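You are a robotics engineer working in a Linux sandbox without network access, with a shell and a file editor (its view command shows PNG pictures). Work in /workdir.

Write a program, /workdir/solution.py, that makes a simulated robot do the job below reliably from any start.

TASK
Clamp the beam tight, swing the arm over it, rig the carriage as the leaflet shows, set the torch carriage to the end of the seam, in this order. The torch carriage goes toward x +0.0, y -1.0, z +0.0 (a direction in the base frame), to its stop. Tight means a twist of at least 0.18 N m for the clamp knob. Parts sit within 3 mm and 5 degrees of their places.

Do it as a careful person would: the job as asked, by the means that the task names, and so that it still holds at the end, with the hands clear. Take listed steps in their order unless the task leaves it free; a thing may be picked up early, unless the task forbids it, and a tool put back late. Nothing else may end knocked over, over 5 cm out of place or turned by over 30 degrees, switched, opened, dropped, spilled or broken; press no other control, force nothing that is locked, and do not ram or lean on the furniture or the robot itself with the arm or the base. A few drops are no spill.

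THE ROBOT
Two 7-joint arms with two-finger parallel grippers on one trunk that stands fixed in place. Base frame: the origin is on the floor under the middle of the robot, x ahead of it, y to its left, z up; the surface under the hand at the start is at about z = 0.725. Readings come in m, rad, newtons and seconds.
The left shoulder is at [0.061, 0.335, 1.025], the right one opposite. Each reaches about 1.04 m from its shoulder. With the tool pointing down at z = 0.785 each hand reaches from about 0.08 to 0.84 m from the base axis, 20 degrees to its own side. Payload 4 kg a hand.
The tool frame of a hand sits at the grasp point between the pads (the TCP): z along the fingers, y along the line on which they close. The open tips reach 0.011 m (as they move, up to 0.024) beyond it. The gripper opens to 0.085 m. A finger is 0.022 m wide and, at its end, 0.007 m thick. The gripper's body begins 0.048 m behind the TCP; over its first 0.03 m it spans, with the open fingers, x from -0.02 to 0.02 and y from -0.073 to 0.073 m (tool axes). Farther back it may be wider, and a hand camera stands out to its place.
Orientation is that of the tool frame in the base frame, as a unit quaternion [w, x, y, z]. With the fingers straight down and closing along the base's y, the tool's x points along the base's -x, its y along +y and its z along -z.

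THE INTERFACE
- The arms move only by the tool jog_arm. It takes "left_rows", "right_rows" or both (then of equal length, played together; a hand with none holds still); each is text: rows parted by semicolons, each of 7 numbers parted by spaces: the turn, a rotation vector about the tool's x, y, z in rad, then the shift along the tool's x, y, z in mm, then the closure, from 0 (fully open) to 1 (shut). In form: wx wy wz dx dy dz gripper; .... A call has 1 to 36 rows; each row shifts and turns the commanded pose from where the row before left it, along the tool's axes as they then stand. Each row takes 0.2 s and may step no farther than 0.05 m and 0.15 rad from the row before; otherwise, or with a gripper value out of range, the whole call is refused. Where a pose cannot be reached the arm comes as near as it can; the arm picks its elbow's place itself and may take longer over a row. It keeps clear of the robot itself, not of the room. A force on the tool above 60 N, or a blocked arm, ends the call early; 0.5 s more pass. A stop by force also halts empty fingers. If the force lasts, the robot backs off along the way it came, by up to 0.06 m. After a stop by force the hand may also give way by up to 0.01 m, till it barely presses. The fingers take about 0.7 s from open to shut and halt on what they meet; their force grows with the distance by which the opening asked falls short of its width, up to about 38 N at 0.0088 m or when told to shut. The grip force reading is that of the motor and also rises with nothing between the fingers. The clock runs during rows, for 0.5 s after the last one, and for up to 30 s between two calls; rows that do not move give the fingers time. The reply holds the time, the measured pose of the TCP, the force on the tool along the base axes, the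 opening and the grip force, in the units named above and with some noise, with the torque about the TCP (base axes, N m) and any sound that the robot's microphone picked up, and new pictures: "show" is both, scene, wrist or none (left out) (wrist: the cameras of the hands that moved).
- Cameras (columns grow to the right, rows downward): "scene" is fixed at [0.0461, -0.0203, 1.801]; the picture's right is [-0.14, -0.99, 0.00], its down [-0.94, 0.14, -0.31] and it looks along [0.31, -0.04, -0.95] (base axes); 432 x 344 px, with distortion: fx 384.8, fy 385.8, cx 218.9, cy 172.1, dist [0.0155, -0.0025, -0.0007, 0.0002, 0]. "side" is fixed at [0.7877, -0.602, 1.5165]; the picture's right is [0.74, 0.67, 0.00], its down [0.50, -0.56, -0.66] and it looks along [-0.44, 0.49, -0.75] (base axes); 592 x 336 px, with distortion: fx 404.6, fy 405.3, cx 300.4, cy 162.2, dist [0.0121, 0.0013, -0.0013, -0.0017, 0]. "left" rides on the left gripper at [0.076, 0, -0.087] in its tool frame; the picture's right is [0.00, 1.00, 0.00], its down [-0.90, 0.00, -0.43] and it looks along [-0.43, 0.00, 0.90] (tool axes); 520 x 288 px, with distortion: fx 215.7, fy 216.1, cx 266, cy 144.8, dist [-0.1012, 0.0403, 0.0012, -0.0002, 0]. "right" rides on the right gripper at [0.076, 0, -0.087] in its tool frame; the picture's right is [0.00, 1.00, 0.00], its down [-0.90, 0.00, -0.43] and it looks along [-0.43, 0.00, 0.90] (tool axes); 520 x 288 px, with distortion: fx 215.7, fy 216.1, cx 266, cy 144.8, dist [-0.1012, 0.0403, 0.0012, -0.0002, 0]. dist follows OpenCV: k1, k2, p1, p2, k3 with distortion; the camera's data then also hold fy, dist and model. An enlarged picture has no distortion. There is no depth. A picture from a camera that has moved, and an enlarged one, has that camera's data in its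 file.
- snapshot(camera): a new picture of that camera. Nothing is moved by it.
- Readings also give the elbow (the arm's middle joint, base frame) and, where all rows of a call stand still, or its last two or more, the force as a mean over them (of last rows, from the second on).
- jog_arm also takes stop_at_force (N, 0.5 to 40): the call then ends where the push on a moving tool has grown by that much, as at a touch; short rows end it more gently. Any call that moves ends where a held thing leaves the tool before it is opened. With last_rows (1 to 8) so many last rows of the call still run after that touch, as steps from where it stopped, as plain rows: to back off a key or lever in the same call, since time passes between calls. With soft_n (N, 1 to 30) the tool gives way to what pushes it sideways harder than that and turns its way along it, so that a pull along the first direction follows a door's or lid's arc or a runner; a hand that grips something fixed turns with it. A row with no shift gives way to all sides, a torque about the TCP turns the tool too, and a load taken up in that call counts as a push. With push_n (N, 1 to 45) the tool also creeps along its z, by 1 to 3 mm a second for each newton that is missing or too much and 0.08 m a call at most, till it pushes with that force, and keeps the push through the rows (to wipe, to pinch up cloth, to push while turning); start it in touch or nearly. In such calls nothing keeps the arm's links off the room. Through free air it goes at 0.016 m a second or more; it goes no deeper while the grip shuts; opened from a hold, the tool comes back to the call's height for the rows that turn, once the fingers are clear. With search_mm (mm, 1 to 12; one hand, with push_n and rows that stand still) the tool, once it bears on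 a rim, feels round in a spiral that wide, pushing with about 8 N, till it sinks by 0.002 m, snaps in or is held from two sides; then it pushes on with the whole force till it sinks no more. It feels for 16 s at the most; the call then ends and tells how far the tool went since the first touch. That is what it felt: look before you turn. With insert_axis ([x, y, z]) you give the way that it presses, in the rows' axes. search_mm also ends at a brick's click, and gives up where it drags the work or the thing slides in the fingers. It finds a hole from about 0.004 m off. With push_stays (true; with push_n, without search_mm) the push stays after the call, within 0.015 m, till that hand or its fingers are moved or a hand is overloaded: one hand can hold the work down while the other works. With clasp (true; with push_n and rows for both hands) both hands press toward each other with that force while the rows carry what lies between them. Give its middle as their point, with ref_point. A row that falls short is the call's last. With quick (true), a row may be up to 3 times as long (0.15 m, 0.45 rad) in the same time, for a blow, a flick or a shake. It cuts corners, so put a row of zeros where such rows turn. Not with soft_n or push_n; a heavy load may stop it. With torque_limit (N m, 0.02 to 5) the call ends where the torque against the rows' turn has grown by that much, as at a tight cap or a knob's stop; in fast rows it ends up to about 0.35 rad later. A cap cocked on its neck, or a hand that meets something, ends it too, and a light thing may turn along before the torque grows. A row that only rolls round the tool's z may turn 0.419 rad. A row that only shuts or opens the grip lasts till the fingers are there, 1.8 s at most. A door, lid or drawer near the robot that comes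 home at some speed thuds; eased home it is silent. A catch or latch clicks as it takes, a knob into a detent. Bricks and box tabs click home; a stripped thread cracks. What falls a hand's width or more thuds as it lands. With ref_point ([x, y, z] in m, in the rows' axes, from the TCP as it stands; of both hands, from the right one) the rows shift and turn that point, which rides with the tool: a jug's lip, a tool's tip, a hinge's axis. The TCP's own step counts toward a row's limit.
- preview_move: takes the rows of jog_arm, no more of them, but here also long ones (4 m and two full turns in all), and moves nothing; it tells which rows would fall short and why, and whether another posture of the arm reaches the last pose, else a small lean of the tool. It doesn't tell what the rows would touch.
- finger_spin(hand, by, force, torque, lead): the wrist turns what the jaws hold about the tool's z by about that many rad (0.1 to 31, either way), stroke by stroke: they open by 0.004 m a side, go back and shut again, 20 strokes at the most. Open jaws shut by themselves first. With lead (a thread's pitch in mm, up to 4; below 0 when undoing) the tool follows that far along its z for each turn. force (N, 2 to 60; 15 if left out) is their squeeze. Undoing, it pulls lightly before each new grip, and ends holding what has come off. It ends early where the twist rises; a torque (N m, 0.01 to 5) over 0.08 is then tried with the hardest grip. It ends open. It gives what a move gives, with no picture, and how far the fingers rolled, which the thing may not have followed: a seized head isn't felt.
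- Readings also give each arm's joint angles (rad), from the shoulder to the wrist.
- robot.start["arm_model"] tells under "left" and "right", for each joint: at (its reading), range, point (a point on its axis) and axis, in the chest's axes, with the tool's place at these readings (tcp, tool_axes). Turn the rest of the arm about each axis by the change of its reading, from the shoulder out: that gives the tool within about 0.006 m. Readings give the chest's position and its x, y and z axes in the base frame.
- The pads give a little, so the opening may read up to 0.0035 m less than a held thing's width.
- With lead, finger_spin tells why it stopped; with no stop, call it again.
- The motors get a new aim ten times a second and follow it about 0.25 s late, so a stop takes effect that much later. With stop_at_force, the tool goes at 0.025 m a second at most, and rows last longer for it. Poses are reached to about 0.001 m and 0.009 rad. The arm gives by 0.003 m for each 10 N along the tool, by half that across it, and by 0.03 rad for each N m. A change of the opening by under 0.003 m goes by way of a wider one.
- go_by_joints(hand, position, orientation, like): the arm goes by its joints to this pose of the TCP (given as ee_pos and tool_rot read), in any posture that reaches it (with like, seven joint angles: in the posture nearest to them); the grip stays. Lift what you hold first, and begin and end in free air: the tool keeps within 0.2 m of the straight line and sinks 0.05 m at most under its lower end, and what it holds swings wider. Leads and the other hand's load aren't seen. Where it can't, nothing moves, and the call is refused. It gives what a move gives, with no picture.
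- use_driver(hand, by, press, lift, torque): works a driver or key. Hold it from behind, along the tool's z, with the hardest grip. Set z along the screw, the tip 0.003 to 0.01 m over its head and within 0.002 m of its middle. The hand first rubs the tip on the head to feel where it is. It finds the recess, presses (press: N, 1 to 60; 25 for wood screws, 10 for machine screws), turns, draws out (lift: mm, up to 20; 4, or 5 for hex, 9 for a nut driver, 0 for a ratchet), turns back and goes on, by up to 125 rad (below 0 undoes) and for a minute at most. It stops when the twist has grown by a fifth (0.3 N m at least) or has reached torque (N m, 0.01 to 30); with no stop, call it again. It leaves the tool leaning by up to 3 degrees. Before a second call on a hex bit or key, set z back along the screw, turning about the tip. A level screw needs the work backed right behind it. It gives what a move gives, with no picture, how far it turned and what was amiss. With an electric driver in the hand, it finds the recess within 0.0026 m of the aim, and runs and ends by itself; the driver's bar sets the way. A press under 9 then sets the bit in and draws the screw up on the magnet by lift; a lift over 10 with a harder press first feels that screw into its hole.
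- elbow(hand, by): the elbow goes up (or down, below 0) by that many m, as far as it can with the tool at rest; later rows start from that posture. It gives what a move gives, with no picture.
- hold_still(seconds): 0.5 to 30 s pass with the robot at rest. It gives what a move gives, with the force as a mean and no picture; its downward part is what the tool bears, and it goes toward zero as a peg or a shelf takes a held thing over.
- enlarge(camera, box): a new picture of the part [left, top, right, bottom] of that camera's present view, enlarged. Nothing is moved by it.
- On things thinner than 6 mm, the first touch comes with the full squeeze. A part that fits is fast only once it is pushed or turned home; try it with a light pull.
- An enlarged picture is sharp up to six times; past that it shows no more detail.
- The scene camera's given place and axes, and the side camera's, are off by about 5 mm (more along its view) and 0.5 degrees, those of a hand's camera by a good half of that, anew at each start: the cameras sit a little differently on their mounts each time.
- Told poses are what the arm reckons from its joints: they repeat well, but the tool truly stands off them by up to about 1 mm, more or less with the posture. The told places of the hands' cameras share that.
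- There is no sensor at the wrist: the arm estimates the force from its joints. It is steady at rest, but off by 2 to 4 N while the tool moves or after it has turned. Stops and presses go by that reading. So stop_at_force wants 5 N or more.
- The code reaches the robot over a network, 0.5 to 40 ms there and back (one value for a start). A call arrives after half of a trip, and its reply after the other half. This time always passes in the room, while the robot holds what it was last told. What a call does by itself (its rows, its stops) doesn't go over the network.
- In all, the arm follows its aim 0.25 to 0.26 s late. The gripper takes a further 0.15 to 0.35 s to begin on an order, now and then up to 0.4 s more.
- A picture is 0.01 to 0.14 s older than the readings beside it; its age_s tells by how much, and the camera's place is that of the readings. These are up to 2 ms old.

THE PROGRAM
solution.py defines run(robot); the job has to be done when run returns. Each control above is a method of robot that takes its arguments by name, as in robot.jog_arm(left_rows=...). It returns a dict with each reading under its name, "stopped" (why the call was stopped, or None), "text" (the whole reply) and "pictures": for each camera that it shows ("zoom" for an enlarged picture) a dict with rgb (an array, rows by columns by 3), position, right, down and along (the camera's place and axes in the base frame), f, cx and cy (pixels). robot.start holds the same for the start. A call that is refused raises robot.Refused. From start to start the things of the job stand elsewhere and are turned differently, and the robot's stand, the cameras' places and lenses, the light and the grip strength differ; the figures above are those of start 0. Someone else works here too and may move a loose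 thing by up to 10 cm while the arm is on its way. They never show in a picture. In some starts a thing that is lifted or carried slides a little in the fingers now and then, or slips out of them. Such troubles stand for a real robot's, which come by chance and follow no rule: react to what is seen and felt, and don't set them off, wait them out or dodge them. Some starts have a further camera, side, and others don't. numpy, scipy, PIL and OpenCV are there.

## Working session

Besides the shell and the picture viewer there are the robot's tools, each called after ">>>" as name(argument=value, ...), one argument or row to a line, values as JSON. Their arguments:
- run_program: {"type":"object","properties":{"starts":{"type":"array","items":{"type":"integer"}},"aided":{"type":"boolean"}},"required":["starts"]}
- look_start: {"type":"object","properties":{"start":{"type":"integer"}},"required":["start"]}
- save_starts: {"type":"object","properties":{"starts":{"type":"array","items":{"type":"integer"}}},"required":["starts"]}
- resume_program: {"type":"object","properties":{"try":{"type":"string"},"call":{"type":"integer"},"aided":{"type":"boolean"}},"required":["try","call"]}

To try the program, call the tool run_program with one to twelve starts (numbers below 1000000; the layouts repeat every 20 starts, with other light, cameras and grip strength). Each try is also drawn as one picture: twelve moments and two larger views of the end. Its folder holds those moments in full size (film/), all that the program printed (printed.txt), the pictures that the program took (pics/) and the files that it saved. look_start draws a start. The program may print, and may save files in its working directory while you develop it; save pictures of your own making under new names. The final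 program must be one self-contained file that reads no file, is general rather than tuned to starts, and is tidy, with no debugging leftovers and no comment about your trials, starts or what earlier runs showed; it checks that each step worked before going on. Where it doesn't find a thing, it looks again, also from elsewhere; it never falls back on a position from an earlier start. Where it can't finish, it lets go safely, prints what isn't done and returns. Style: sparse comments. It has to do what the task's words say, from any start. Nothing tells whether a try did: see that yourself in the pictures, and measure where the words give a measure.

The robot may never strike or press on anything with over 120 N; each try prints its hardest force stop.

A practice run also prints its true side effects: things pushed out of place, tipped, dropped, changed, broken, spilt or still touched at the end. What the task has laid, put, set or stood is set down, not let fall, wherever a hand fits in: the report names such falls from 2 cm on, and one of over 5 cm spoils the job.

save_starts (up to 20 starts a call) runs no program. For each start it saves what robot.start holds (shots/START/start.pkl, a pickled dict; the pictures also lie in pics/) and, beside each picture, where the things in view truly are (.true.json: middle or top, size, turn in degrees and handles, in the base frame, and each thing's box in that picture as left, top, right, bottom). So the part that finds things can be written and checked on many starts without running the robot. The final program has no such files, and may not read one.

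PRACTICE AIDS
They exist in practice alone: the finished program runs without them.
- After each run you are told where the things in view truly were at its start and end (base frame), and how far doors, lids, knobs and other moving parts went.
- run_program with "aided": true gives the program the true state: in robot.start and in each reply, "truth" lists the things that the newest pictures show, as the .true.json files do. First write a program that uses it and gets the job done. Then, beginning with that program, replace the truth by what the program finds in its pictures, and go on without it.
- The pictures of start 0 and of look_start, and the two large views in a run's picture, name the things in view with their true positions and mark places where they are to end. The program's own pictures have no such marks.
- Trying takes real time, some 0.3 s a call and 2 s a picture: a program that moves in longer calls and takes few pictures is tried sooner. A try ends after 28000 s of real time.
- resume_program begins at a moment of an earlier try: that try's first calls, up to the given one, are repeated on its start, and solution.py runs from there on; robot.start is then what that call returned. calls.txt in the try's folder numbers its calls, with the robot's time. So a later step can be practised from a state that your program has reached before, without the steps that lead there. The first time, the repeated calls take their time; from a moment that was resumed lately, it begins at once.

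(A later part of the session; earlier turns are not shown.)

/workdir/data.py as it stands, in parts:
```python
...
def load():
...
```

```bash
cd /workdir && cat head.py aided.py collect.py; cat lg.sh mont.py truths.py; ls runs | head -80
```

```text
import numpy as np, cv2, pickle
np.set_printoptions(suppress=True)
from scipy.spatial.transform import Rotation as Rot

CAM_P = np.array([0.0763, 0, -0.087])
CAM_R = np.array([[0, 1, 0], [-0.903, 0, -0.4297], [-0.4297, 0, 0.903]]).T
Z = np.array([0, 0, 1.0])
LOG = []

def down(yaw=0.0, pitch=0.0):
    return (Rot.from_euler('z', yaw) * Rot.from_euler('y', np.pi + pitch)).as_matrix()

def tip(w):
    return np.sqrt(0.05715 ** 2 - (w / 2 - 0.0049) ** 2) - 0.0325

class Hand:
    def __init__(s, robot, side, st):
        s.robot, s.side, s.st = robot, side, st
        s.g = 0.0
        s.bias = np.zeros(3)
        s.yaw = 0.0 if side == 'left' else 2 * np.pi
        s.pitch = 0.0
        s.learn(robot.start['pictures'][side])
        s.sync()
    def learn(s, p):
        Rt = np.array([p['right'], p['down'], p['along']]).T @ CAM_R.T
        s.bias = p['position'] - Rt @ CAM_P - s.read('ee_pos')
    def read(s, k): return np.array(s.st['last'][s.side + '_' + k])
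    @property
    def p(s): return s.read('ee_pos') + s.bias
    @property
    def R(s): return Rot.from_quat(np.roll(s.read('tool_rot'), -1)).as_matrix()
    def sync(s):
        s.cp, s.cR = s.p, s.R
        y = np.arctan2(-s.cR[0, 1], s.cR[1, 1])
        d = s.p - s.read('elbow')
        ref = np.arctan2(d[1], d[0]) + np.pi + s.read('joint angles')[6] * (-1 if s.side == 'left' else 1)
        s.yaw = ref + (y - ref + np.pi) % (2 * np.pi) - np.pi
    def note(s, tag):
        r = s.st['last']
        extra = {k: v for k, v in r.items() if not k.startswith(('left', 'right', 'chest', 'stops', 'stopped in')) and k not in ('text', 'pictures', 'truth', 'time_s') and v is not None}
        s.st['n'] = s.st.get('n', 0)
        print('%6.1f %s %-9s' % (r['time_s'], s.side[0], tag), np.round((s.p - [0, 0, .725]) * 1000, 1), 'e', np.round((s.p - s.cp) * 1000, 1), np.round(Rot.from_matrix(s.R @ s.cR.T).as_rotvec() * 1000), 'F', s.read('contact_force'), 'w', s.read('grip_width'), s.read('grip_force'), 'j7', s.read('joint angles')[6], extra or '')
    def play(s, poses, tag='', **kw):
        rows = []
        for p, R in poses:
            rows.append(' '.join('%.5f' % v for v in [*Rot.from_matrix(s.cR.T @ R).as_rotvec(), *(s.cR.T @ (p - s.cp) * 1000), s.g]))
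            s.cp, s.cR = np.array(p), R
        for i in range(0, len(rows), 36):
            r = s.st['last'] = s.robot.jog_arm(**{s.side + '_rows': ';'.join(rows[i:i + 36])}, **kw)
            if r['stopped']: break
        s.note(tag)
        if r['stopped'] and ('left the tool' in r['stopped'] or 'limit' in r['stopped']): raise RuntimeError(r['stopped'])
        if r['stopped'] or 'push_n' in kw or 'soft_n' in kw or np.linalg.norm(s.p - s.cp) > 0.005: s.sync()
        return r
    def go(s, p, yaw=None, pitch=0.0, step=0.045, rest=0, tag='go', **kw):
        p = np.array(p, float); yaw = s.yaw if yaw is None else yaw
        n = int(max(1, np.ceil(np.linalg.norm(p - s.cp) / step), np.ceil(np.hypot(yaw - s.yaw, pitch - s.pitch) / 0.13)))
        poses = [(s.cp + (p - s.cp) * t, down(s.yaw + (yaw - s.yaw) * t, s.pitch + (pitch - s.pitch) * t)) for t in np.arange(1, n + 1) / n]
        s.yaw, s.pitch = yaw, pitch
        return s.play(poses + poses[-1:] * rest, tag, **kw)
    def z(s, z, **kw): return s.go([*s.cp[:2], z], **kw)
    def align(s, p):
        for k in range(3):
            e = np.array(p) - s.p
            if np.linalg.norm(e[:2]) < 0.0004 and abs(e[2]) < 0.0008: break
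            s.play([(s.cp + e, s.cR)] * 3, 'align')
        s.cp = np.array(p, float)
    def grip(s, w):
        s.g = float(np.clip(1 - w / 0.0852, 0, 1))
        return s.play([(s.cp, s.cR)], 'grip')
    def travel(s, p, yaw, h):
        if s.cp[2] < h: s.z(h)
        s.go([p[0], p[1], max(h, p[2])], yaw)
        s.go(p, rest=4)
    def fit_yaw(s, p, yaw):
        az = np.arctan2(p[1] - (0.33 if s.side == 'left' else -0.33), p[0] - 0.06)
        return az + (yaw - az) % (2 * np.pi)
    def zoom(s, X, size, tag):
        c = s.p + s.R @ CAM_P
        v = (s.R @ CAM_R).T @ (np.array(X) - c)
        x, y = v[:2] / v[2]
        r2 = x * x + y * y
        k = 1 - 0.1012 * r2 + 0.0403 * r2 * r2
        u, w = 266 + 215.7 * x * k, 144.8 + 216.1 * y * k
        h = max(24, 216 * size / 2 / v[2])
        r = s.robot.enlarge(camera=s.side, box=[int(max(0, u - h * 1.8)), int(max(0, w - h)), int(min(520, u + h * 1.8)), int(min(288, w + h))])
        s.st['truth'] = r['truth']
        LOG.append(dict(r['pictures']['zoom'], tag=tag, side=s.side, p=s.p, R=s.R, truth=r['truth'], w=float(s.read('grip_width'))))
    def thing(s, name, near):
        T = [t for t in s.st['truth'] if t['name'] == name]
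        t = min(T, key=lambda t: np.linalg.norm(np.array(t['centre'][:2]) - near[:2])) if T else None
        print('   truth', t and {k: v for k, v in t.items() if k not in ('box', 'size')}, t and np.round((np.array(t['centre']) - s.p) @ s.R * 1000, 1))
        return t

def run(robot):
    try: job(robot)
    finally: pickle.dump(LOG, open('log.pkl', 'wb'))

import numpy as np, cv2, pickle
np.set_printoptions(suppress=True)
from scipy.spatial.transform import Rotation as Rot

CAM_P = np.array([0.0763, 0, -0.087])
CAM_R = np.array([[0, 1, 0], [-0.903, 0, -0.4297], [-0.4297, 0, 0.903]]).T
Z = np.array([0, 0, 1.0])
LOG = []

def down(yaw=0.0, pitch=0.0):
    return (Rot.from_euler('z', yaw) * Rot.from_euler('y', np.pi + pitch)).as_matrix()

def tip(w):
    return np.sqrt(0.05715 ** 2 - (w / 2 - 0.0049) ** 2) - 0.0325

class Hand:
    def __init__(s, robot, side, st):
        s.robot, s.side, s.st = robot, side, st
        s.g = 0.0
        s.bias = np.zeros(3)
        s.yaw = 0.0 if side == 'left' else 2 * np.pi
        s.pitch = 0.0
        s.learn(robot.start['pictures'][side])
        s.sync()
    def learn(s, p):
        Rt = np.array([p['right'], p['down'], p['along']]).T @ CAM_R.T
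        s.bias = p['position'] - Rt @ CAM_P - s.read('ee_pos')
    def read(s, k): return np.array(s.st['last'][s.side + '_' + k])
    @property
    def p(s): return s.read('ee_pos') + s.bias
    @property
    def R(s): return Rot.from_quat(np.roll(s.read('tool_rot'), -1)).as_matrix()
    def sync(s):
        s.cp, s.cR = s.p, s.R
        y = np.arctan2(-s.cR[0, 1], s.cR[1, 1])
        d = s.p - s.read('elbow')
        ref = np.arctan2(d[1], d[0]) + np.pi + s.read('joint angles')[6] * (-1 if s.side == 'left' else 1)
        s.yaw = ref + (y - ref + np.pi) % (2 * np.pi) - np.pi
    def note(s, tag):
        r = s.st['last']
        extra = {k: v for k, v in r.items() if not k.startswith(('left', 'right', 'chest', 'stops', 'stopped in')) and k not in ('text', 'pictures', 'truth', 'time_s') and v is not None}
        s.st['n'] = s.st.get('n', 0)
        print('%6.1f %s %-9s' % (r['time_s'], s.side[0], tag), np.round((s.p - [0, 0, .725]) * 1000, 1), 'e', np.round((s.p - s.cp) * 1000, 1), np.round(Rot.from_matrix(s.R @ s.cR.T).as_rotvec() * 1000), 'F', s.read('contact_force'), 'w', s.read('grip_width'), s.read('grip_force'), 'j7', s.read('joint angles')[6], extra or '')
    def play(s, poses, tag='', **kw):
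        rows = []
        for p, R in poses:
            rows.append(' '.join('%.5f' % v for v in [*Rot.from_matrix(s.cR.T @ R).as_rotvec(), *(s.cR.T @ (p - s.cp) * 1000), s.g]))
            s.cp, s.cR = np.array(p), R
        for i in range(0, len(rows), 36):
            r = s.st['last'] = s.robot.jog_arm(**{s.side + '_rows': ';'.join(rows[i:i + 36])}, **kw)
            if r['stopped']: break
        s.note(tag)
        if r['stopped'] and ('left the tool' in r['stopped'] or 'limit' in r['stopped']): raise RuntimeError(r['stopped'])
        if r['stopped'] or 'push_n' in kw or 'soft_n' in kw or np.linalg.norm(s.p - s.cp) > 0.005: s.sync()
        return r
    def go(s, p, yaw=None, pitch=0.0, step=0.045, rest=0, tag='go', **kw):
        p = np.array(p, float); yaw = s.yaw if yaw is None else yaw
        n = int(max(1, np.ceil(np.linalg.norm(p - s.cp) / step), np.ceil(np.hypot(yaw - s.yaw, pitch - s.pitch) / 0.13)))
        poses = [(s.cp + (p - s.cp) * t, down(s.yaw + (yaw - s.yaw) * t, s.pitch + (pitch - s.pitch) * t)) for t in np.arange(1, n + 1) / n]
        s.yaw, s.pitch = yaw, pitch
        return s.play(poses + poses[-1:] * rest, tag, **kw)
    def z(s, z, **kw): return s.go([*s.cp[:2], z], **kw)
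    def align(s, p):
        for k in range(3):
            e = np.array(p) - s.p
            if np.linalg.norm(e[:2]) < 0.0004 and abs(e[2]) < 0.0008: break
            s.play([(s.cp + e, s.cR)] * 3, 'align')
        s.cp = np.array(p, float)
    def grip(s, w):
        s.g = float(np.clip(1 - w / 0.0852, 0, 1))
        return s.play([(s.cp, s.cR)], 'grip')
    def travel(s, p, yaw, h):
        if s.cp[2] < h: s.z(h)
        s.go([p[0], p[1], max(h, p[2])], yaw)
        s.go(p, rest=4)
    def fit_yaw(s, p, yaw):
        az = np.arctan2(p[1] - (0.33 if s.side == 'left' else -0.33), p[0] - 0.06)
        return az + (yaw - az) % (2 * np.pi)
    def zoom(s, X, size, tag):
        c = s.p + s.R @ CAM_P
        v = (s.R @ CAM_R).T @ (np.array(X) - c)
        x, y = v[:2] / v[2]
        r2 = x * x + y * y
        k = 1 - 0.1012 * r2 + 0.0403 * r2 * r2
        u, w = 266 + 215.7 * x * k, 144.8 + 216.1 * y * k
        h = max(24, 216 * size / 2 / v[2])
        r = s.robot.enlarge(camera=s.side, box=[int(max(0, u - h * 1.8)), int(max(0, w - h)), int(min(520, u + h * 1.8)), int(min(288, w + h))])
        s.st['truth'] = r['truth']
        LOG.append(dict(r['pictures']['zoom'], tag=tag, side=s.side, p=s.p, R=s.R, truth=r['truth'], w=float(s.read('grip_width'))))
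    def thing(s, name, near):
        T = [t for t in s.st['truth'] if t['name'] == name]
        t = min(T, key=lambda t: np.linalg.norm(np.array(t['centre'][:2]) - near[:2])) if T else None
        print('   truth', t and {k: v for k, v in t.items() if k not in ('box', 'size')}, t and np.round((np.array(t['centre']) - s.p) @ s.R * 1000, 1))
        return t

def run(robot):
    try: job(robot)
    finally: pickle.dump(LOG, open('log.pkl', 'wb'))

def job(robot):
    st = {'last': robot.start, 'truth': robot.start['truth']}
    T0 = robot.start['truth']
    L, R = Hand(robot, 'left', st), Hand(robot, 'right', st)
    O = np.array([0.5, 0, 0.725])
    def rig(x, y, z): return O + np.array([x, y, z]) / 1000
    def park(h): h.travel([0.36, 0.5 if h is L else -0.5, 1.05], np.pi + (-1.3 if h is L else 1.3), 1.02)
    def pick(h, name, near, yaw, w, tipz, hover=0.06, H=0.93):
        p = np.array([*near, 0.725 + tipz + tip(w)])
        yaw = h.fit_yaw(p, yaw)
        h.g = 1 - min(0.0852, w + 0.024) / 0.0852
        h.travel(p + Z * hover, yaw, H)
        h.zoom([*near, 0.725 + tipz + 0.01], 0.09, 'pre ' + name)
        t = h.thing(name, p)
        if t: p[:2] = t['centre'][:2]
        h.go(p + Z * hover, rest=2)
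        h.align(p + Z * hover)
        h.z(p[2] + 0.02)
        h.z(p[2], stop_at_force=8, tag='down')
        h.grip(0)
        h.z(p[2] + (0.03 if 'torch' not in name else 0.10), step=0.01, rest=3)
        h.zoom(h.p - Z * 0.012, 0.07, 'lift ' + name); h.thing(name, h.p)
    def over(h, name, p, yaw, H):
        h.travel(p, h.fit_yaw(p, yaw), H)
        h.align(p)
        h.zoom(h.p - Z * 0.012, 0.07, 'held ' + name); h.thing(name, h.p)
    def release(h, name, w):
        h.grip(w + 0.016)
        p = h.p
        h.z(h.cp[2] + 0.06, step=0.02, rest=3)
        h.zoom(p - Z * 0.012, 0.09, 'set ' + name); h.thing(name, h.p)
    R.bias += [0.0016, 0.0012, 0]; R.sync()
    park(L)
    pick(R, 'short tacked beam', (0.341, -0.016), np.radians(-89), 0.025, 0.003)
    p = rig(-49, 0, 22 + 3) + Z * tip(0.025)
    over(R, 'short tacked beam', p + Z * 0.02, -np.pi / 2, 0.85)
    R.z(p[2] - 0.006, stop_at_force=9, step=0.003, tag='set')
    release(R, 'short tacked beam', 0.025)
    for h, near, yaw, kn, y in ((R, (0.358, -0.291), 26 + 90, (0.414, -0.366), -160), (L, (0.425, 0.291), 82 + 90, (0.405, 0.355), 160)):
        if h is L: park(R)
        pick(h, 'clamp strap', near, np.radians(yaw), 0.022, 0.002)
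        p = rig(-80, y, 47 + 2) + Z * tip(0.022)
        over(h, 'clamp strap', p + Z * 0.03, np.pi, 0.87)
        h.z(p[2] - 0.005, stop_at_force=7, step=0.003, tag='set')
        release(h, 'clamp strap', 0.022)
        pick(h, 'clamp knob', kn, -np.pi / 2 if h is L else -0.7, 0.028, 0.003, H=0.88)
        p = rig(-80, y, 59 + 3) + Z * tip(0.028)
        over(h, 'clamp knob', p + Z * 0.018, np.pi, 0.87)
        h.z(p[2] - 0.002, stop_at_force=6, step=0.002, tag='set')
        h.zoom(h.p - Z * 0.012, 0.07, 'on knob'); h.thing('clamp knob', h.p)
        for k in range(4):
            r = st['last'] = robot.finger_spin(hand=h.side, by=12.6 if h is R else 31, force=15, torque=0.27, lead=1.25)
            h.note('spin'); h.sync()
            h.zoom(h.p - Z * 0.012, 0.07, 'spun knob'); h.thing('clamp knob', h.p)
            if r['stopped']: break
        release(h, 'clamp knob', 0.028)
    L.g = 0.5
    L.travel(rig(61, 110 - 70, 200), 1.5 * np.pi, 0.95)
    L.z(0.725 + 0.131 + tip(0.016))
    L.grip(0.019)
    poses = [(rig(61 - 70 * np.sin(a), 110 - 70 * np.cos(a), 131) + Z * tip(0.016), down(1.5 * np.pi - a)) for a in np.radians(np.arange(4, 85, 4))]
    L.yaw = 1.5 * np.pi - np.radians(84)
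    L.play(poses, 'swing')
    L.zoom(rig(-49, 110, 144), 0.1, 'arm'); L.thing('swing arm', L.p)
    poses = [(rig(61 - 70 * np.sin(a), 110 - 70 * np.cos(a), 131) + Z * tip(0.016), down(1.5 * np.pi - min(a, np.pi / 2))) for a in np.radians(np.arange(85, 96, 1))]
    L.yaw = np.pi
    L.play(poses, 'swing', stop_at_force=6)
    L.zoom(rig(-49, 110, 144), 0.1, 'arm'); L.thing('swing arm', L.p)
    release(L, 'swing arm', 0.03)
    for name, near, w, z0, tz in (('brake disc', (0.466, 0.426), 0.04, 52, 3), ('mini wire spool', (0.662, 0.349), 0.058, 62, 2), ('spool cap', (0.59, 0.294), 0.024, 88, 3)):
        pick(L, name, near, -np.pi / 2, w, tz / 1000)
        p = rig(61, 170, z0 + tz) + Z * tip(w)
        over(L, name, p + Z * (103 - z0) / 1000, -np.pi / 2, 0.88)
        L.z(p[2] - 0.005, stop_at_force=7, step=0.003, tag='set')
        if 'cap' in name:
            L.zoom(L.p - Z * 0.012, 0.07, 'on cap'); L.thing(name, L.p)
            for k in range(4): L.z(L.cp[2] - 0.002, tag='press', rest=2)
        release(L, name, w)
    park(L)
    for name, near, w, tz, dest, yaw, depth in (('push handle', (0.505, -0.344), 0.024, 93 + 22, (61, 67, 52 + 22), np.pi / 2, 0.015), ('machine torch', (0.495, -0.279), 0.027, 93 + 10, (-49, 110, 143 + 10), np.pi / 2, 0.088)):
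        pick(R, name, near, np.radians(-82 + 180), w, tz / 1000, H=0.97)
        p = rig(*dest) + Z * tip(w)
        R.travel([0.42, -0.1, 1.02], np.pi, 1.02)
        L.go([0.42, 0.25, 1.05], 1.5 * np.pi)
        L.go([0.42, 0.12, 0.93], 1.5 * np.pi, pitch=-1.3, rest=4)
        L.zoom(R.p - Z * 0.045, 0.17, 'side ' + name)
        L.go([0.42, 0.3, 1.05], 1.5 * np.pi)
        over(R, name, p + Z * (depth + 0.006), yaw, 0.93 if 'handle' in name else 1.01)
        R.z(p[2] - 0.005, stop_at_force=7, step=0.003, tag='set')
        R.zoom(R.p - Z * 0.012, 0.07, 'on ' + name); R.thing(name, R.p)
        for k in range(4): R.z(R.cp[2] - 0.002, tag='press', rest=2)
        release(R, name, w)
    R.travel(rig(61, 67, 160), np.pi / 2, 0.98)
    R.z(0.725 + 0.076 + tip(0.024), stop_at_force=8)
    R.grip(0.018)
    R.go(R.cp + [0, -0.1, 0], step=0.01, tag='slide')
    R.go(R.cp + [0, -0.11, 0], step=0.01, tag='slide')
    R.go(R.cp + [0, -0.02, 0], step=0.002, stop_at_force=7, tag='slide')
    release(R, 'torch carriage', 0.024)
    R.travel([0.45, -0.15, 1.1], np.pi / 2, 1.0)
    r = robot.enlarge(camera='scene', box=[130, 80, 330, 220]); print(r['truth'])
import numpy as np, cv2, pickle
np.set_printoptions(suppress=True)
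from scipy.spatial.transform import Rotation as Rot

CAM_P = np.array([0.0763, 0, -0.087])
CAM_R = np.array([[0, 1, 0], [-0.903, 0, -0.4297], [-0.4297, 0, 0.903]]).T
Z = np.array([0, 0, 1.0])
LOG = []

def down(yaw=0.0, pitch=0.0):
    return (Rot.from_euler('z', yaw) * Rot.from_euler('y', np.pi + pitch)).as_matrix()

def tip(w):
    return np.sqrt(0.05715 ** 2 - (w / 2 - 0.0049) ** 2) - 0.0325

class Hand:
    def __init__(s, robot, side, st):
        s.robot, s.side, s.st = robot, side, st
        s.g = 0.0
        s.bias = np.zeros(3)
        s.yaw = 0.0 if side == 'left' else 2 * np.pi
        s.pitch = 0.0
        s.learn(robot.start['pictures'][side])
        s.sync()
    def learn(s, p):
        Rt = np.array([p['right'], p['down'], p['along']]).T @ CAM_R.T
        s.bias = p['position'] - Rt @ CAM_P - s.read('ee_pos')
    def read(s, k): return np.array(s.st['last'][s.side + '_' + k])
    @property
    def p(s): return s.read('ee_pos') + s.bias
    @property
    def R(s): return Rot.from_quat(np.roll(s.read('tool_rot'), -1)).as_matrix()
    def sync(s):
        s.cp, s.cR = s.p, s.R
        y = np.arctan2(-s.cR[0, 1], s.cR[1, 1])
        d = s.p - s.read('elbow')
        ref = np.arctan2(d[1], d[0]) + np.pi + s.read('joint angles')[6] * (-1 if s.side == 'left' else 1)
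        s.yaw = ref + (y - ref + np.pi) % (2 * np.pi) - np.pi
    def note(s, tag):
        r = s.st['last']
        extra = {k: v for k, v in r.items() if not k.startswith(('left', 'right', 'chest', 'stops', 'stopped in')) and k not in ('text', 'pictures', 'truth', 'time_s') and v is not None}
        s.st['n'] = s.st.get('n', 0)
        if extra: print('%6.1f %s %-9s' % (r['time_s'], s.side[0], tag), np.round((s.p - [0, 0, .725]) * 1000, 1), 'e', np.round((s.p - s.cp) * 1000, 1), np.round(Rot.from_matrix(s.R @ s.cR.T).as_rotvec() * 1000), 'F', s.read('contact_force'), 'w', s.read('grip_width'), s.read('grip_force'), 'j7', s.read('joint angles')[6], extra or '')
    def play(s, poses, tag='', **kw):
        rows = []
        for p, R in poses:
            rows.append(' '.join('%.5f' % v for v in [*Rot.from_matrix(s.cR.T @ R).as_rotvec(), *(s.cR.T @ (p - s.cp) * 1000), s.g]))
            s.cp, s.cR = np.array(p), R
        for i in range(0, len(rows), 36):
            r = s.st['last'] = s.robot.jog_arm(**{s.side + '_rows': ';'.join(rows[i:i + 36])}, **kw)
            if r['stopped']: break
        s.note(tag)
        if r['stopped'] and ('left the tool' in r['stopped'] or 'limit' in r['stopped']): raise RuntimeError(r['stopped'])
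        if r['stopped'] or 'push_n' in kw or 'soft_n' in kw or np.linalg.norm(s.p - s.cp) > 0.005: s.sync()
        return r
    def go(s, p, yaw=None, pitch=0.0, step=0.045, rest=0, tag='go', **kw):
        p = np.array(p, float); yaw = s.yaw if yaw is None else yaw
        n = int(max(1, np.ceil(np.linalg.norm(p - s.cp) / step), np.ceil(np.hypot(yaw - s.yaw, pitch - s.pitch) / 0.13)))
        poses = [(s.cp + (p - s.cp) * t, down(s.yaw + (yaw - s.yaw) * t, s.pitch + (pitch - s.pitch) * t)) for t in np.arange(1, n + 1) / n]
        s.yaw, s.pitch = yaw, pitch
        return s.play(poses + poses[-1:] * rest, tag, **kw)
    def z(s, z, **kw): return s.go([*s.cp[:2], z], **kw)
    def align(s, p):
        for k in range(3):
            e = np.array(p) - s.p
            if np.linalg.norm(e[:2]) < 0.0004 and abs(e[2]) < 0.0008: break
            s.play([(s.cp + e, s.cR)] * 3, 'align')
        s.cp = np.array(p, float)
    def grip(s, w):
        s.g = float(np.clip(1 - w / 0.0852, 0, 1))
        return s.play([(s.cp, s.cR)], 'grip')
    def travel(s, p, yaw, h):
        if s.cp[2] < h: s.z(h)
        s.go([p[0], p[1], max(h, p[2])], yaw)
        s.go(p, rest=4)
    def fit_yaw(s, p, yaw):
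        az = np.arctan2(p[1] - (0.33 if s.side == 'left' else -0.33), p[0] - 0.06)
        return az + (yaw - az) % (2 * np.pi)
    def zoom(s, X, size, tag):
        c = s.p + s.R @ CAM_P
        v = (s.R @ CAM_R).T @ (np.array(X) - c)
        x, y = v[:2] / v[2]
        r2 = x * x + y * y
        k = 1 - 0.1012 * r2 + 0.0403 * r2 * r2
        u, w = 266 + 215.7 * x * k, 144.8 + 216.1 * y * k
        h = max(24, 216 * size / 2 / v[2])
        r = s.robot.enlarge(camera=s.side, box=[int(max(0, u - h * 1.8)), int(max(0, w - h)), int(min(520, u + h * 1.8)), int(min(288, w + h))])
        s.st['truth'] = r['truth']
        LOG.append(dict(r['pictures']['zoom'], tag=tag, side=s.side, p=s.p, R=s.R, truth=r['truth'], w=float(s.read('grip_width'))))
    def thing(s, name, near):
        T = [t for t in s.st['truth'] if t['name'] == name]
        t = min(T, key=lambda t: np.linalg.norm(np.array(t['centre'][:2]) - near[:2])) if T else None
        print('   truth', t and {k: v for k, v in t.items() if k not in ('box', 'size')}, t and np.round((np.array(t['centre']) - s.p) @ s.R * 1000, 1))
        return t

def run(robot):
    try: job(robot)
    finally: pickle.dump(LOG, open('log.pkl', 'wb'))

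def job(robot):
    st = {'last': robot.start, 'truth': robot.start.get('truth', [])}
    L, R = Hand(robot, 'left', st), Hand(robot, 'right', st)
    seen = {}
    def shot(h, box, tag):
        r = robot.enlarge(camera=h.side, box=box)
        for t in r['truth']: seen[t['name'], tuple(np.round(t['centre'], 2))] = t
        LOG.append(dict(r['pictures']['zoom'], tag=tag, side=h.side, p=h.read('ee_pos'), R=h.R, truth=r['truth'], w=float(h.read('grip_width')), q=h.read('joint angles')))
    def aim(h, X, size, tag):
        v = (h.R @ CAM_R).T @ (np.array(X) - h.p - h.R @ CAM_P)
        x, y = v[:2] / v[2]; r2 = x * x + y * y
        k = 1 - 0.1012 * r2 + 0.0403 * r2 * r2
        u, w = 266 + 215.7 * x * k, 144.8 + 216.1 * y * k
        a = max(30, 216 * size / 2 / v[2])
        shot(h, [int(max(0, u - a)), int(max(0, w - a)), int(min(520, u + a)), int(min(288, w + a))], tag)
    def park(h): 
        s = 1 if h is L else -1
        h.travel([0.42, s * 0.5, 1.1], h.fit_yaw([0.42, s * 0.5], s * np.pi / 2), 1.05)
    park(L); park(R)
    for h, s in ((L, 1), (R, -1)):
        for xy in ((0.5, 0.42), (0.6, 0.1), (0.36, 0.1)):
            p = [xy[0], s * xy[1], 1.1]
            h.go(p, h.fit_yaw(p, s * np.pi / 2), rest=4)
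            shot(h, [100, 0, 432, 184], 'survey')
        O = np.array([t for k, t in seen.items() if k[0] == 'torch carriage'][0]['centre']) - [0.061, 0.125, 0.042]
        X = O + [-0.036, s * 0.21, 0.014]
        for yaw, pitch in ((np.pi - s * 1.7, 0), (np.pi, 0), (np.pi, 0.5), (np.pi + s * 1.7, 0), (np.pi + s * 1.57, -0.5)):
            Rm = down(yaw, pitch)
            p = X - Rm @ (CAM_P + 0.31 * np.array([-0.35, 0, 0.937]))
            p[2] = max(p[2], 0.93)
            h.go(p, h.fit_yaw(p, yaw), pitch, rest=5)
            aim(h, X, 0.16, 'calib')
        park(h)
    for h, s in ((L, 1), (R, -1)):
        for t in sorted(seen.values(), key=lambda t: t['centre'][0]):
            c = np.array(t['centre'])
            if t['name'] in ('swing arm', 'seam rig leaflet', 'push handle', 'machine torch') or s * c[1] <= 0: continue
            p = np.array([c[0], c[1], 0.97 if t['name'] in ('torch block', 'torch carriage') else 0.93])
            if p[0] > O[0] + 0.14 and abs(p[1] - O[1]) < 0.4: p[0] = O[0] + 0.14
            S = np.array([0.06, s * 0.33]); d = np.linalg.norm(p[:2] - S)
            p[:2] = S + (p[:2] - S) * np.clip(d, 0.25, 0.64) / d
            h.travel(p, h.fit_yaw(p, s * 1.2), 0.97)
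            aim(h, c, 0.42 if 'beam' in t['name'] else 0.2 if 'torch' in t['name'] else 0.11, t['name'])
        park(h)
    c = np.array([t for k, t in seen.items() if k[0] == 'seam rig leaflet'][0]['centre'])
    p = [c[0] - 0.2, c[1], 1.02]
    L.go(p, 0.0, -0.5, rest=3)
    shot(L, [100, 0, 432, 184], 'leaflet')
#!/bin/bash
sed -e "s/; the commanded pose [a-z ',]*//; s/the force on the tool changed by as much as was asked/TOUCH/; s/stopped in row//; s/'foot_top_z'//; s/'name': //; s/'centre': //; s/'stopped': //" "$@"
import sys,cv2,numpy as np
def mont(ims,cols,out,scale=1.0,labels=None):
    ims=[cv2.resize(i,None,fx=scale,fy=scale,interpolation=cv2.INTER_CUBIC if scale>1 else cv2.INTER_AREA) for i in ims]
    h=max(i.shape[0] for i in ims); w=max(i.shape[1] for i in ims)
    rows=(len(ims)+cols-1)//cols
    g=np.zeros((rows*h,cols*w,3),np.uint8)
    for k,i in enumerate(ims):
        if i.ndim==2: i=cv2.cvtColor(i,cv2.COLOR_GRAY2BGR)
        i=i.copy()
        if labels: cv2.putText(i,str(labels[k]),(3,14),0,0.45,(0,255,255),1)
        g[k//cols*h:k//cols*h+i.shape[0],k%cols*w:k%cols*w+i.shape[1]]=i
    cv2.imwrite(out,g)
if __name__=='__main__':
    cols=int(sys.argv[1]); sc=float(sys.argv[2]); fl=sys.argv[3]=='r'
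    ims=[cv2.imread(f) for f in sys.argv[4:]]
    if fl: ims=[i[::-1,::-1] for i in ims]
    mont(ims,cols,'/workdir/pics/m.png',sc,[f.split('/')[-1][:-4] for f in sys.argv[4:]])
import json,glob
def truth(s):
    out={}
    for f in sorted(glob.glob(f'/workdir/shots/{s}/pics/*.true.json')):
        for t in json.load(open(f))['things']:
            out[(t['name'],tuple(t['centre']))]=t
    return list(out.values())
if __name__=='__main__':
    names=['torch carriage','swing arm','short tacked beam','clamp strap','clamp knob','brake disc','mini wire spool','spool cap','machine torch','push handle','torch block','seam rig leaflet']
    for n in names:
        print(n)
        o=[]
        for s in range(20):
            T=[t for t in truth(s) if t['name']==n]
            o.append(f'{s}:'+' '.join('(%.3f %.3f %.3f|%s)'%(*t['centre'],t.get('yaw',t.get('axis'))) for t in T))
        print('  '.join(o))
    print({t['name'] for s in range(20) for t in truth(s)})
    print({(t['name'],tuple(t.get('size',[]))) for s in range(20) for t in truth(s)})
002_start1
003_start6
004_start6
005_start6
006_start6
007_start26
009_start26
010_start26
011_start26
012_start26
013_start0
013_start1
013_start2
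013_start4
013_start8
013_start9
014_start10
014_start11
014_start12
014_start13
014_start14
014_start16
014_start17
014_start18
014_start19
014_start3
014_start5
014_start7
```

View /workdir/start0/pics/000_side.png

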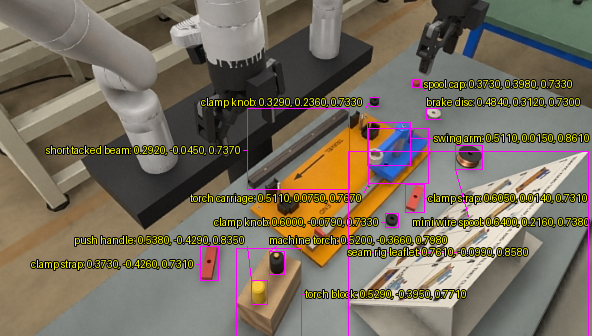

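```bash
cd /workdir && python3 truths.py | cut -c1-1500; ls runs/010_start26 runs/009_start26; cat start0/pics/000_left.json; python3 -c "
import pickle
s=pickle.load(open('shots/3/start.pkl','rb'))
print(s.keys()); print(s['arm_model']); print({k:v for k,v in s['pictures']['left'].items() if k!='rgb'})"
```

```text
torch carriage
0:(0.511 0.075 0.767|[0.0, -1.0, 0.0])  1:(0.461 0.175 0.767|[0.0, -1.0, 0.0])  2:(0.561 0.225 0.767|[0.0, -1.0, 0.0])  3:(0.461 0.125 0.767|[0.0, -1.0, 0.0])  4:(0.511 0.275 0.767|[0.0, -1.0, 0.0])  5:(0.611 -0.025 0.767|[0.0, -1.0, 0.0])  6:(0.561 0.125 0.767|[0.0, -1.0, 0.0])  7:(0.461 0.075 0.767|[0.0, -1.0, 0.0])  8:(0.661 0.125 0.767|[0.0, -1.0, 0.0])  9:(0.461 0.125 0.767|[0.0, -1.0, 0.0])  10:(0.561 0.125 0.767|[0.0, -1.0, 0.0])  11:(0.511 0.175 0.767|[0.0, -1.0, 0.0])  12:(0.561 0.125 0.767|[0.0, -1.0, 0.0])  13:(0.461 0.125 0.767|[0.0, -1.0, 0.0])  14:(0.561 0.125 0.767|[0.0, -1.0, 0.0])  15:(0.511 0.175 0.767|[0.0, -1.0, 0.0])  16:(0.511 0.075 0.767|[0.0, -1.0, 0.0])  17:(0.611 0.175 0.767|[0.0, -1.0, 0.0])  18:(0.561 0.275 0.767|[0.0, -1.0, 0.0])  19:(0.611 0.275 0.767|[0.0, -1.0, 0.0])
swing arm
0:(0.511 0.015 0.861|[0.0, 0.0, -1.0])  1:(0.461 0.115 0.861|[0.0, 0.0, -1.0])  2:(0.561 0.165 0.861|[0.0, 0.0, -1.0])  3:(0.461 0.065 0.861|[0.0, 0.0, -1.0])  4:(0.511 0.215 0.861|[0.0, 0.0, -1.0])  5:(0.611 -0.085 0.861|[0.0, 0.0, -1.0])  6:(0.561 0.065 0.861|[0.0, 0.0, -1.0])  7:(0.461 0.015 0.861|[0.0, 0.0, -1.0])  8:(0.661 0.065 0.861|[0.0, 0.0, -1.0])  9:(0.461 0.065 0.861|[0.0, 0.0, -1.0])  10:(0.561 0.065 0.861|[0.0, 0.0, -1.0])  11:(0.511 0.115 0.861|[0.0, 0.0, -1.0])  12:(0.561 0.065 0.861|[0.0, 0.0, -1.0])  13:(0.461 0.065 0.861|[0.0, 0.0, -1.0])  14:(0.561 0.065 0.861|[0.0, 0.0, -1.0])  15:(0.511 0.115 0.861|[0.0, 0.0, -1.0])  16:(0.511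 0.015 0.861|[0.0, 0.0, -1.0])  17:(0.611 0.115 0.861|[0.0, 0.0, -1.0])  18:(0.561 0.215 0.861|[0.0, 0.0, -1.0])  19:(0.611 0.215 0.861|[0.0, 0.0, -1.0])
short tacked beam
0:(0.292 -0.045 0.737|-92.0)  1:(0.234 0.053 0.737|-90.0)  2:(0.345 0.177 0.737|-92.0)  3:(0.222 -0.002 0.737|-91.0)  4:(0.290 0.253 0.737|-100.0)  5:(0.396 -0.110 0.737|-92.0)  6:(0.341 -0.016 0.737|-89.0)  7:(0.228 -0.030 0.737|-82.0)  8:(0.440 -0.018 0.737|-92.0)  9:(0.565 0.115 0.737|99.0)  10:(0.337 0.001 0.737|-90.0)  11:(0.294 0.134 0.737|-91.0)  12:(0.328 -0.051 0.737|99.0)  13:(0.247 -0.016 0.737|-93.0)  14:(0.344 -0.005 0.737|-84.0)  15:(0.295 0.064 0.737|-87.0)  16:(0.298 -0.089 0.737|-87.0)  17:(0.376 -0.041 0.737|87.0)  18:(0.351 0.101 0.737|94.0)  19:(0.389 0.161 0.737|-89.0)
clamp strap
0:(0.605 0.014 0.731|14.0) (0.373 -0.426 0.731|-139.0)  1:(0.463 0.488 0.731|82.0) (0.331 -0.338 0.731|85.0)  2:(0.625 0.454 0.731|-159.0) (0.683 0.063 0.731|54.0)  3:(0.561 0.220 0.731|-131.0) (0.317 -0.335 0.731|37.0)  4:(0.427 0.455 0.731|3.0) (0.314 -0.169 0.731|-148.0)  5:(0.507 0.280 0.731|155.0) (0.776 -0.509 0.731|-126.0)  6:(0.425 0.291 0.731|82.0) (0.358 -0.291 0.731|26.0)  7:(0.456 0.303 0.731|-82.0) (0.591 -0.138 0.731|-135.0)  8:(0.657 0.279 0.731|-57.0) (0.771 -0.421 0.731|-32.0)  9:(0.246 0.446 0.731|37.0) (0.341 -0.394 0.731|-82.0)  10:(0.582 0.319 0.731|-163.0) (0.645 -0.452 0.731|-146.0)  11:(0.345 0.507 0.731|-155.0) (0.384 -0.272 0.731|168.0)  12:(0.719 0.354 0.731|-84.0) (0.345 -0.411 0.731|-11.0)  13:(0.558 0.272 0.731|80.0) (0.315 -0.400 0.731|-96.0)  14:(0.531 0.439 0.731|-105.0) (0.654 -0.181 0.731|43.0)  15:(0.303 0.441 0.731|60.0) (0.433 -0.225 0.731|116.0)  16:(0.637 0.187 0.731|-162.0) (0.330 -0.392 0.731|-50.0)  17:(0.547 0.538 0.731|-177.0) (0.722 -0.386 0.731|-117.0)  18:(0.521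 0.500 0.731|109.0) (0.487 -0.179 0.731|172.0)  19:(0.557 0.582 0.731|19.0) (0.452 -0.282 0.731|-127.0)
clamp knob
0:(0.329 0.236 0.733|147.0) (0.600 -0.079 0.733|110.0)  1:(0.264 0.443 0.733|42.0) (0.364 -0.265 0.733|-26.0)  2:(0.425 0.480 0.733|-107.0) (0.398 -0.164 0.733|-8.0)  3:(0.364 0.353 0.733|136.0) (0.399 -0.307 0.733|161.0)  4:(0.364 0.615 0.733|-4.0) (0.379 -0.139 0.733|-10.0)  5:(0.711 0.205 0.733|100.0) (0.673 -0.111 0.733|-75.0)  6:(0.405 0.355 0.733|-42.0) (0.414 -0.366 0.733|152.0)  7:(0.345 0.248 0.733|166.0) (0.594 -0.364 0.733|159.0)  8:(0.575 0.275 0.733|-118.0) (0.747 -0.167 0.733|-21.0)  9:(0.378 0.321 0.733|14.0) (0.221 0.086 0.733|-155.0)  10:(0.397 0.284 0.733|174.0) (0.648 -0.098 0.733|176.0)  11:(0.556 0.370 0.733|112.0) (0.585 0.051 0.733|-76.0)  12:(0.543 0.332 0.733|147.0) (0.518 -0.472 0.733|-113.0)  13:(0.492 0.367 0.733|94.0) (0.540 -0.142 0.733|45.0)  14:(0.374 0.452 0.733|10.0) (0.439 -0.272 0.733|-119.0)  15:(0.278 0.331 0.733|-107.0) (0.466 -0.400 0.733|-97.0)  16:(0.548 0.361 0.733|-129.0) (0.257 -0.311 0.733|11.0)  17:(0.375 0.279 0.733|100.0) (0.700 -0.096 0.733|-102.0)  18:(0.453 0.443 0.733|-70.0) (0.400 -0.139 0.733|110.0)  19:(0.421 0.502 0.733|61.0) (0.430 -0.178 0.733|-140.0)
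brake disc
0:(0.484 0.312 0.730|109.0)  1:(0.452 0.334 0.730|68.0)  2:(0.488 0.456 0.730|77.0)  3:(0.277 0.362 0.730|-103.0)  4:(0.529 0.560 0.730|106.0)  5:(0.531 0.148 0.730|150.0)  6:(0.466 0.426 0.730|-80.0)  7:(0.386 0.395 0.730|66.0)  8:(0.550 0.400 0.730|45.0)  9:(0.339 0.393 0.730|114.0)  10:(0.439 0.442 0.730|73.0)  11:(0.436 0.325 0.730|25.0)  12:(0.480 0.420 0.730|127.0)  13:(0.277 0.367 0.730|156.0)  14:(0.695 0.267 0.730|168.0)  15:(0.465 0.504 0.730|-162.0)  16:(0.643 0.283 0.730|170.0)  17:(0.657 0.330 0.730|-40.0)  18:(0.381 0.527 0.730|-89.0)  19:(0.784 0.505 0.730|154.0)
mini wire spool
0:(0.640 0.216 0.738|-35.0)  1:(0.564 0.320 0.738|157.0)  2:(0.697 0.446 0.738|178.0)  3:(0.499 0.344 0.738|-59.0)  4:(0.588 0.213 0.738|166.0)  5:(0.786 0.133 0.738|37.0)  6:(0.662 0.349 0.738|42.0)  7:(0.553 0.269 0.738|-112.0)  8:(0.452 0.411 0.738|-78.0)  9:(0.532 0.351 0.738|-8.0)  10:(0.541 0.487 0.738|-21.0)  11:(0.597 0.457 0.738|-95.0)  12:(0.648 0.250 0.738|-166.0)  13:(0.383 0.460 0.738|114.0)  14:(0.668 0.099 0.738|93.0)  15:(0.449 0.351 0.738|-155.0)  16:(0.413 0.251 0.738|-77.0)  17:(0.459 0.347 0.738|-78.0)  18:(0.582 0.653 0.738|-116.0)  19:(0.730 0.384 0.738|74.0)
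spool cap
0:(0.373 0.398 0.733|-149.0)  1:(0.233 0.273 0.733|-98.0)  2:(0.438 0.398 0.733|58.0)  3:(0.407 0.282 0.733|136.0)  4:(0.543 0.451 0.733|-85.0)  5:(0.707 0.076 0.733|73.0)  6:(0.590 0.294 0.733|19.0)  7:(0.508 0.412 0.733|172.0)  8:(0.717 0.380 0.733|-161.0)  9:(0.322 0.304 0.733|-175.0)  10:(0.327 0.378 0.733|32.0)  11:(0.407 0.456 0.733|171.0)  12:(0.645 0.367 0.733|-9.0)  13:(0.462 0.266 0.733|115.0)  14:(0.437 0.290 0.733|133.0)  15:(0.381 0.400 0.733|-102.0)  16:(0.326 0.230 0.733|-119.0)  17:(0.721 0.311 0.733|-117.0)  18:(0.697 0.320 0.733|133.0)  19:(0.672 0.474 0.733|83.0)
machine torch
0:(0.520 -0.366 0.798|-74.0)  1:(0.560 -0.243 0.798|-76.0)  2:(0.679 -0.144 0.798|-122.0)  3:(0.560 -0.282 0.798|-111.0)  4:(0.488 -0.181 0.798|-92.0)  5:(0.507 -0.472 0.798|-116.0)  6:(0.495 -0.279 0.798|-82.0)  7:(0.420 -0.383 0.798|-113.0)  8:(0.769 -0.235 0.798|-91.0)  9:(0.521 -0.281 0.798|-65.0)  10:(0.435 -0.322 0.798|-97.0)  11:(0.534 -0.279 0.798|-91.0)  12:(0.582 -0.299 0.798|-122.0)  13:(0.437 -0.328 0.798|-98.0)  14:(0.532 -0.323 0.798|-95.0)  15:(0.568 -0.233 0.798|-96.0)  16:(0.606 -0.348 0.798|-87.0)  17:(0.658 -0.248 0.798|-111.0)  18:(0.666 -0.110 0.798|-118.0)  19:(0.610 -0.158 0.798|-64.0)
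push handle
0:(0.538 -0.429 0.835|-74.0)  1:(0.576 -0.306 0.835|-76.0)  2:(0.644 -0.199 0.835|-122.0)  3:(0.537 -0.343 0.835|-111.0)  4:(0.486 -0.246 0.835|-92.0)  5:(0.479 -0.530 0.835|-116.0)  6:(0.504 -0.344 0.835|-82.0)  7:(0.394 -0.443 0.835|-113.0)  8:(0.768 -0.300 0.835|-91.0)  9:(0.548 -0.340 0.835|-65.0)  10:(0.427 -0.386 0.835|-97.0)  11:(0.533 -0.344 0.835|-91.0)  12:(0.548 -0.354 0.835|-122.0)  13:(0.428 -0.392 0.835|-98.0)  14:(0.526 -0.388 0.835|-95.0)  15:(0.561 -0.298 0.835|-96.0)  16:(0.610 -0.413 0.835|-87.0)  17:(0.634 -0.309 0.835|-111.0)  18:(0.635 -0.168 0.835|-118.0)  19:(0.639 -0.216 0.835|-64.0)
torch block
0:(0.529 -0.395 0.771|-74.0)  1:(0.568 -0.272 0.771|-76.0)  2:(0.663 -0.170 0.771|-122.0)  3:(0.549 -0.310 0.771|-111.0)  4:(0.487 -0.211 0.771|-92.0)  5:(0.494 -0.499 0.771|-116.0)  6:(0.499 -0.309 0.771|-82.0)  7:(0.408 -0.410 0.771|-113.0)  8:(0.768 -0.265 0.771|-91.0)  9:(0.533 -0.308 0.771|-65.0)  10:(0.431 -0.351 0.771|-97.0)  11:(0.533 -0.309 0.771|-91.0)  12:(0.566 -0.324 0.771|-122.0)  13:(0.433 -0.358 0.771|-98.0)  14:(0.529 -0.353 0.771|-95.0)  15:(0.565 -0.263 0.771|-96.0)  16:(0.608 -0.378 0.771|-87.0)  17:(0.647 -0.276 0.771|-111.0)  18:(0.652 -0.137 0.771|-118.0)  19:(0.623 -0.185 0.771|-64.0)
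seam rig leaflet
0:(0.761 -0.099 0.858|-96.0)  1:(0.731 0.034 0.858|-94.0)  2:  3:(0.743 0.106 0.858|-99.0)  4:(0.786 0.211 0.858|-81.0)  5:  6:(0.732 -0.042 0.858|-90.0)  7:  8:  9:(0.745 0.057 0.858|-84.0)  10:(0.847 0.123 0.858|-97.0)  11:(0.752 -0.036 0.858|-98.0)  12:  13:(0.735 -0.005 0.858|-94.0)  14:  15:  16:(0.806 -0.033 0.858|-94.0)  17:(0.838 -0.003 0.858|-87.0)  18:(0.841 0.026 0.858|-94.0)  19:(0.853 0.084 0.858|-97.0)
{'seam rig leaflet', 'machine torch', 'swing arm', 'clamp strap', 'clamp knob', 'torch carriage', 'push handle', 'spool cap', 'short tacked beam', 'mini wire spool', 'brake disc', 'torch block'}
{('mini wire spool', (0.058, 0.058, 0.026)), ('clamp knob', (0.028, 0.028, 0.017)), ('torch carriage', ()), ('clamp strap', (0.022, 0.072, 0.012)), ('machine torch', (0.027, 0.027, 0.136)), ('push handle', (0.024, 0.024, 0.065)), ('seam rig leaflet', (0.42, 0.193, 0.265)), ('spool cap', (0.024, 0.024, 0.016)), ('swing arm', ()), ('torch block', (0.12, 0.07, 0.093)), ('short tacked beam', (0.36, 0.025, 0.025)), ('brake disc', (0.04, 0.04, 0.01))}
runs/009_start26:
calls.txt
film
film.png
log.pkl
pics
printed.txt
solution.py

runs/010_start26:
calls.txt
film
film.png
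log.pkl
pics
printed.txt
solution.py
{"position": [0.4625, 0.0638, 1.1559], "right": [-0.0015, 1.0, -0.0025], "down": [0.9029, 0.0024, 0.4299], "along": [0.4299, -0.0017, -0.9029], "f": 215.7, "cx": 266.0, "cy": 144.8, "fy": 216.1, "dist": [-0.1012, 0.0403, 0.0012, -0.0002, 0], "model": "radial", "age_s": 0.018}dict_keys(['stopped', 'text', 'time_s', 'left_ee_pos', 'left_tool_rot', 'left_contact_force', 'left_torque', 'left_grip_width', 'left_grip_force', 'left_joint angles', 'left_elbow', 'right_ee_pos', 'right_tool_rot', 'right_contact_force', 'right_torque', 'right_grip_width', 'right_grip_force', 'right_joint angles', 'right_elbow', 'chest position', 'chest axes', 'pictures', 'arm_model'])
{'left': {'at': [0.32341, 0.39584, -0.35849, 1.34949, 0.13701, 1.41983, 2.46458], 'range': [[-3.05433, 3.05433], [-2.19911, 2.19911], [-3.05433, 3.05433], [0.03491, 2.53073], [-3.05433, 3.05433], [-2.04204, 2.04204], [-3.05433, 3.05433]], 'point': [[0.06, 0.33, -0.1284], [0.0617, 0.3351, 0.0], [0.1406, 0.3154, 0.1941], [0.2137, 0.2846, 0.3891], [0.3705, 0.1505, 0.3588], [0.452, 0.0848, 0.3429], [0.452, 0.0845, 0.1755]], 'axis': [[0.0, 0.0, -1.0], [0.3178, 0.9482, 0.0], [0.3655, -0.1225, 0.9227], [0.6045, 0.785, -0.1353], [0.7708, -0.6193, -0.1496], [0.6263, 0.7796, -0.0003], [0.0004, -0.0007, -1.0]], 'slides': [False, False, False, False, False, False, False], 'tcp': [0.452, 0.0844, 0.0334], 'tool_axes': [[-1.0, -0.0002, -0.0004], [-0.0002, 1.0, -0.0007], [0.0004, -0.0007, -1.0]]}, 'right': {'at': [0.63181, 0.36687, 1.07861, 1.48615, -0.32114, 1.47969, -2.69234], 'range': [[-3.05433, 3.05433], [-2.19911, 2.19911], [-3.05433, 3.05433], [0.03491, 2.53073], [-3.05433, 3.05433], [-2.04204, 2.04204], [-3.05433, 3.05433]], 'point': [[0.06, -0.33, -0.1284], [0.0632, -0.3343, 0.0], [0.1278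, -0.2949, 0.1964], [0.1912, -0.2448, 0.3907], [0.3808, -0.3291, 0.37], [0.4759, -0.3746, 0.3604], [0.476, -0.3748, 0.193]], 'axis': [[0.0, 0.0, 1.0], [-0.5906, 0.8069, 0.0], [-0.2894, -0.2119, -0.9335], [0.3847, 0.8672, -0.3161], [-0.8978, 0.4311, 0.09], [0.4327, 0.9015, -0.0018], [-0.0001, 0.0021, 1.0]], 'slides': [False, False, False, False, False, False, False], 'tcp': [0.476, -0.3751, 0.0509], 'tool_axes': [[-1.0, -0.0018, -0.0001], [-0.0018, 1.0, -0.0021], [0.0001, -0.0021, -1.0]]}}
{'position': array([0.375 , 0.0845, 1.1451]), 'right': array([-0.0011,  1.    , -0.0011]), 'down': array([0.9023, 0.0014, 0.4311]), 'along': array([ 4.311e-01, -5.000e-04, -9.023e-01]), 'f': 215.7, 'cx': 266.0, 'cy': 144.8, 'fy': 216.1, 'dist': array([-0.1012,  0.0403,  0.0012, -0.0002,  0.    ]), 'model': 'radial', 'age_s': 0.038}
```

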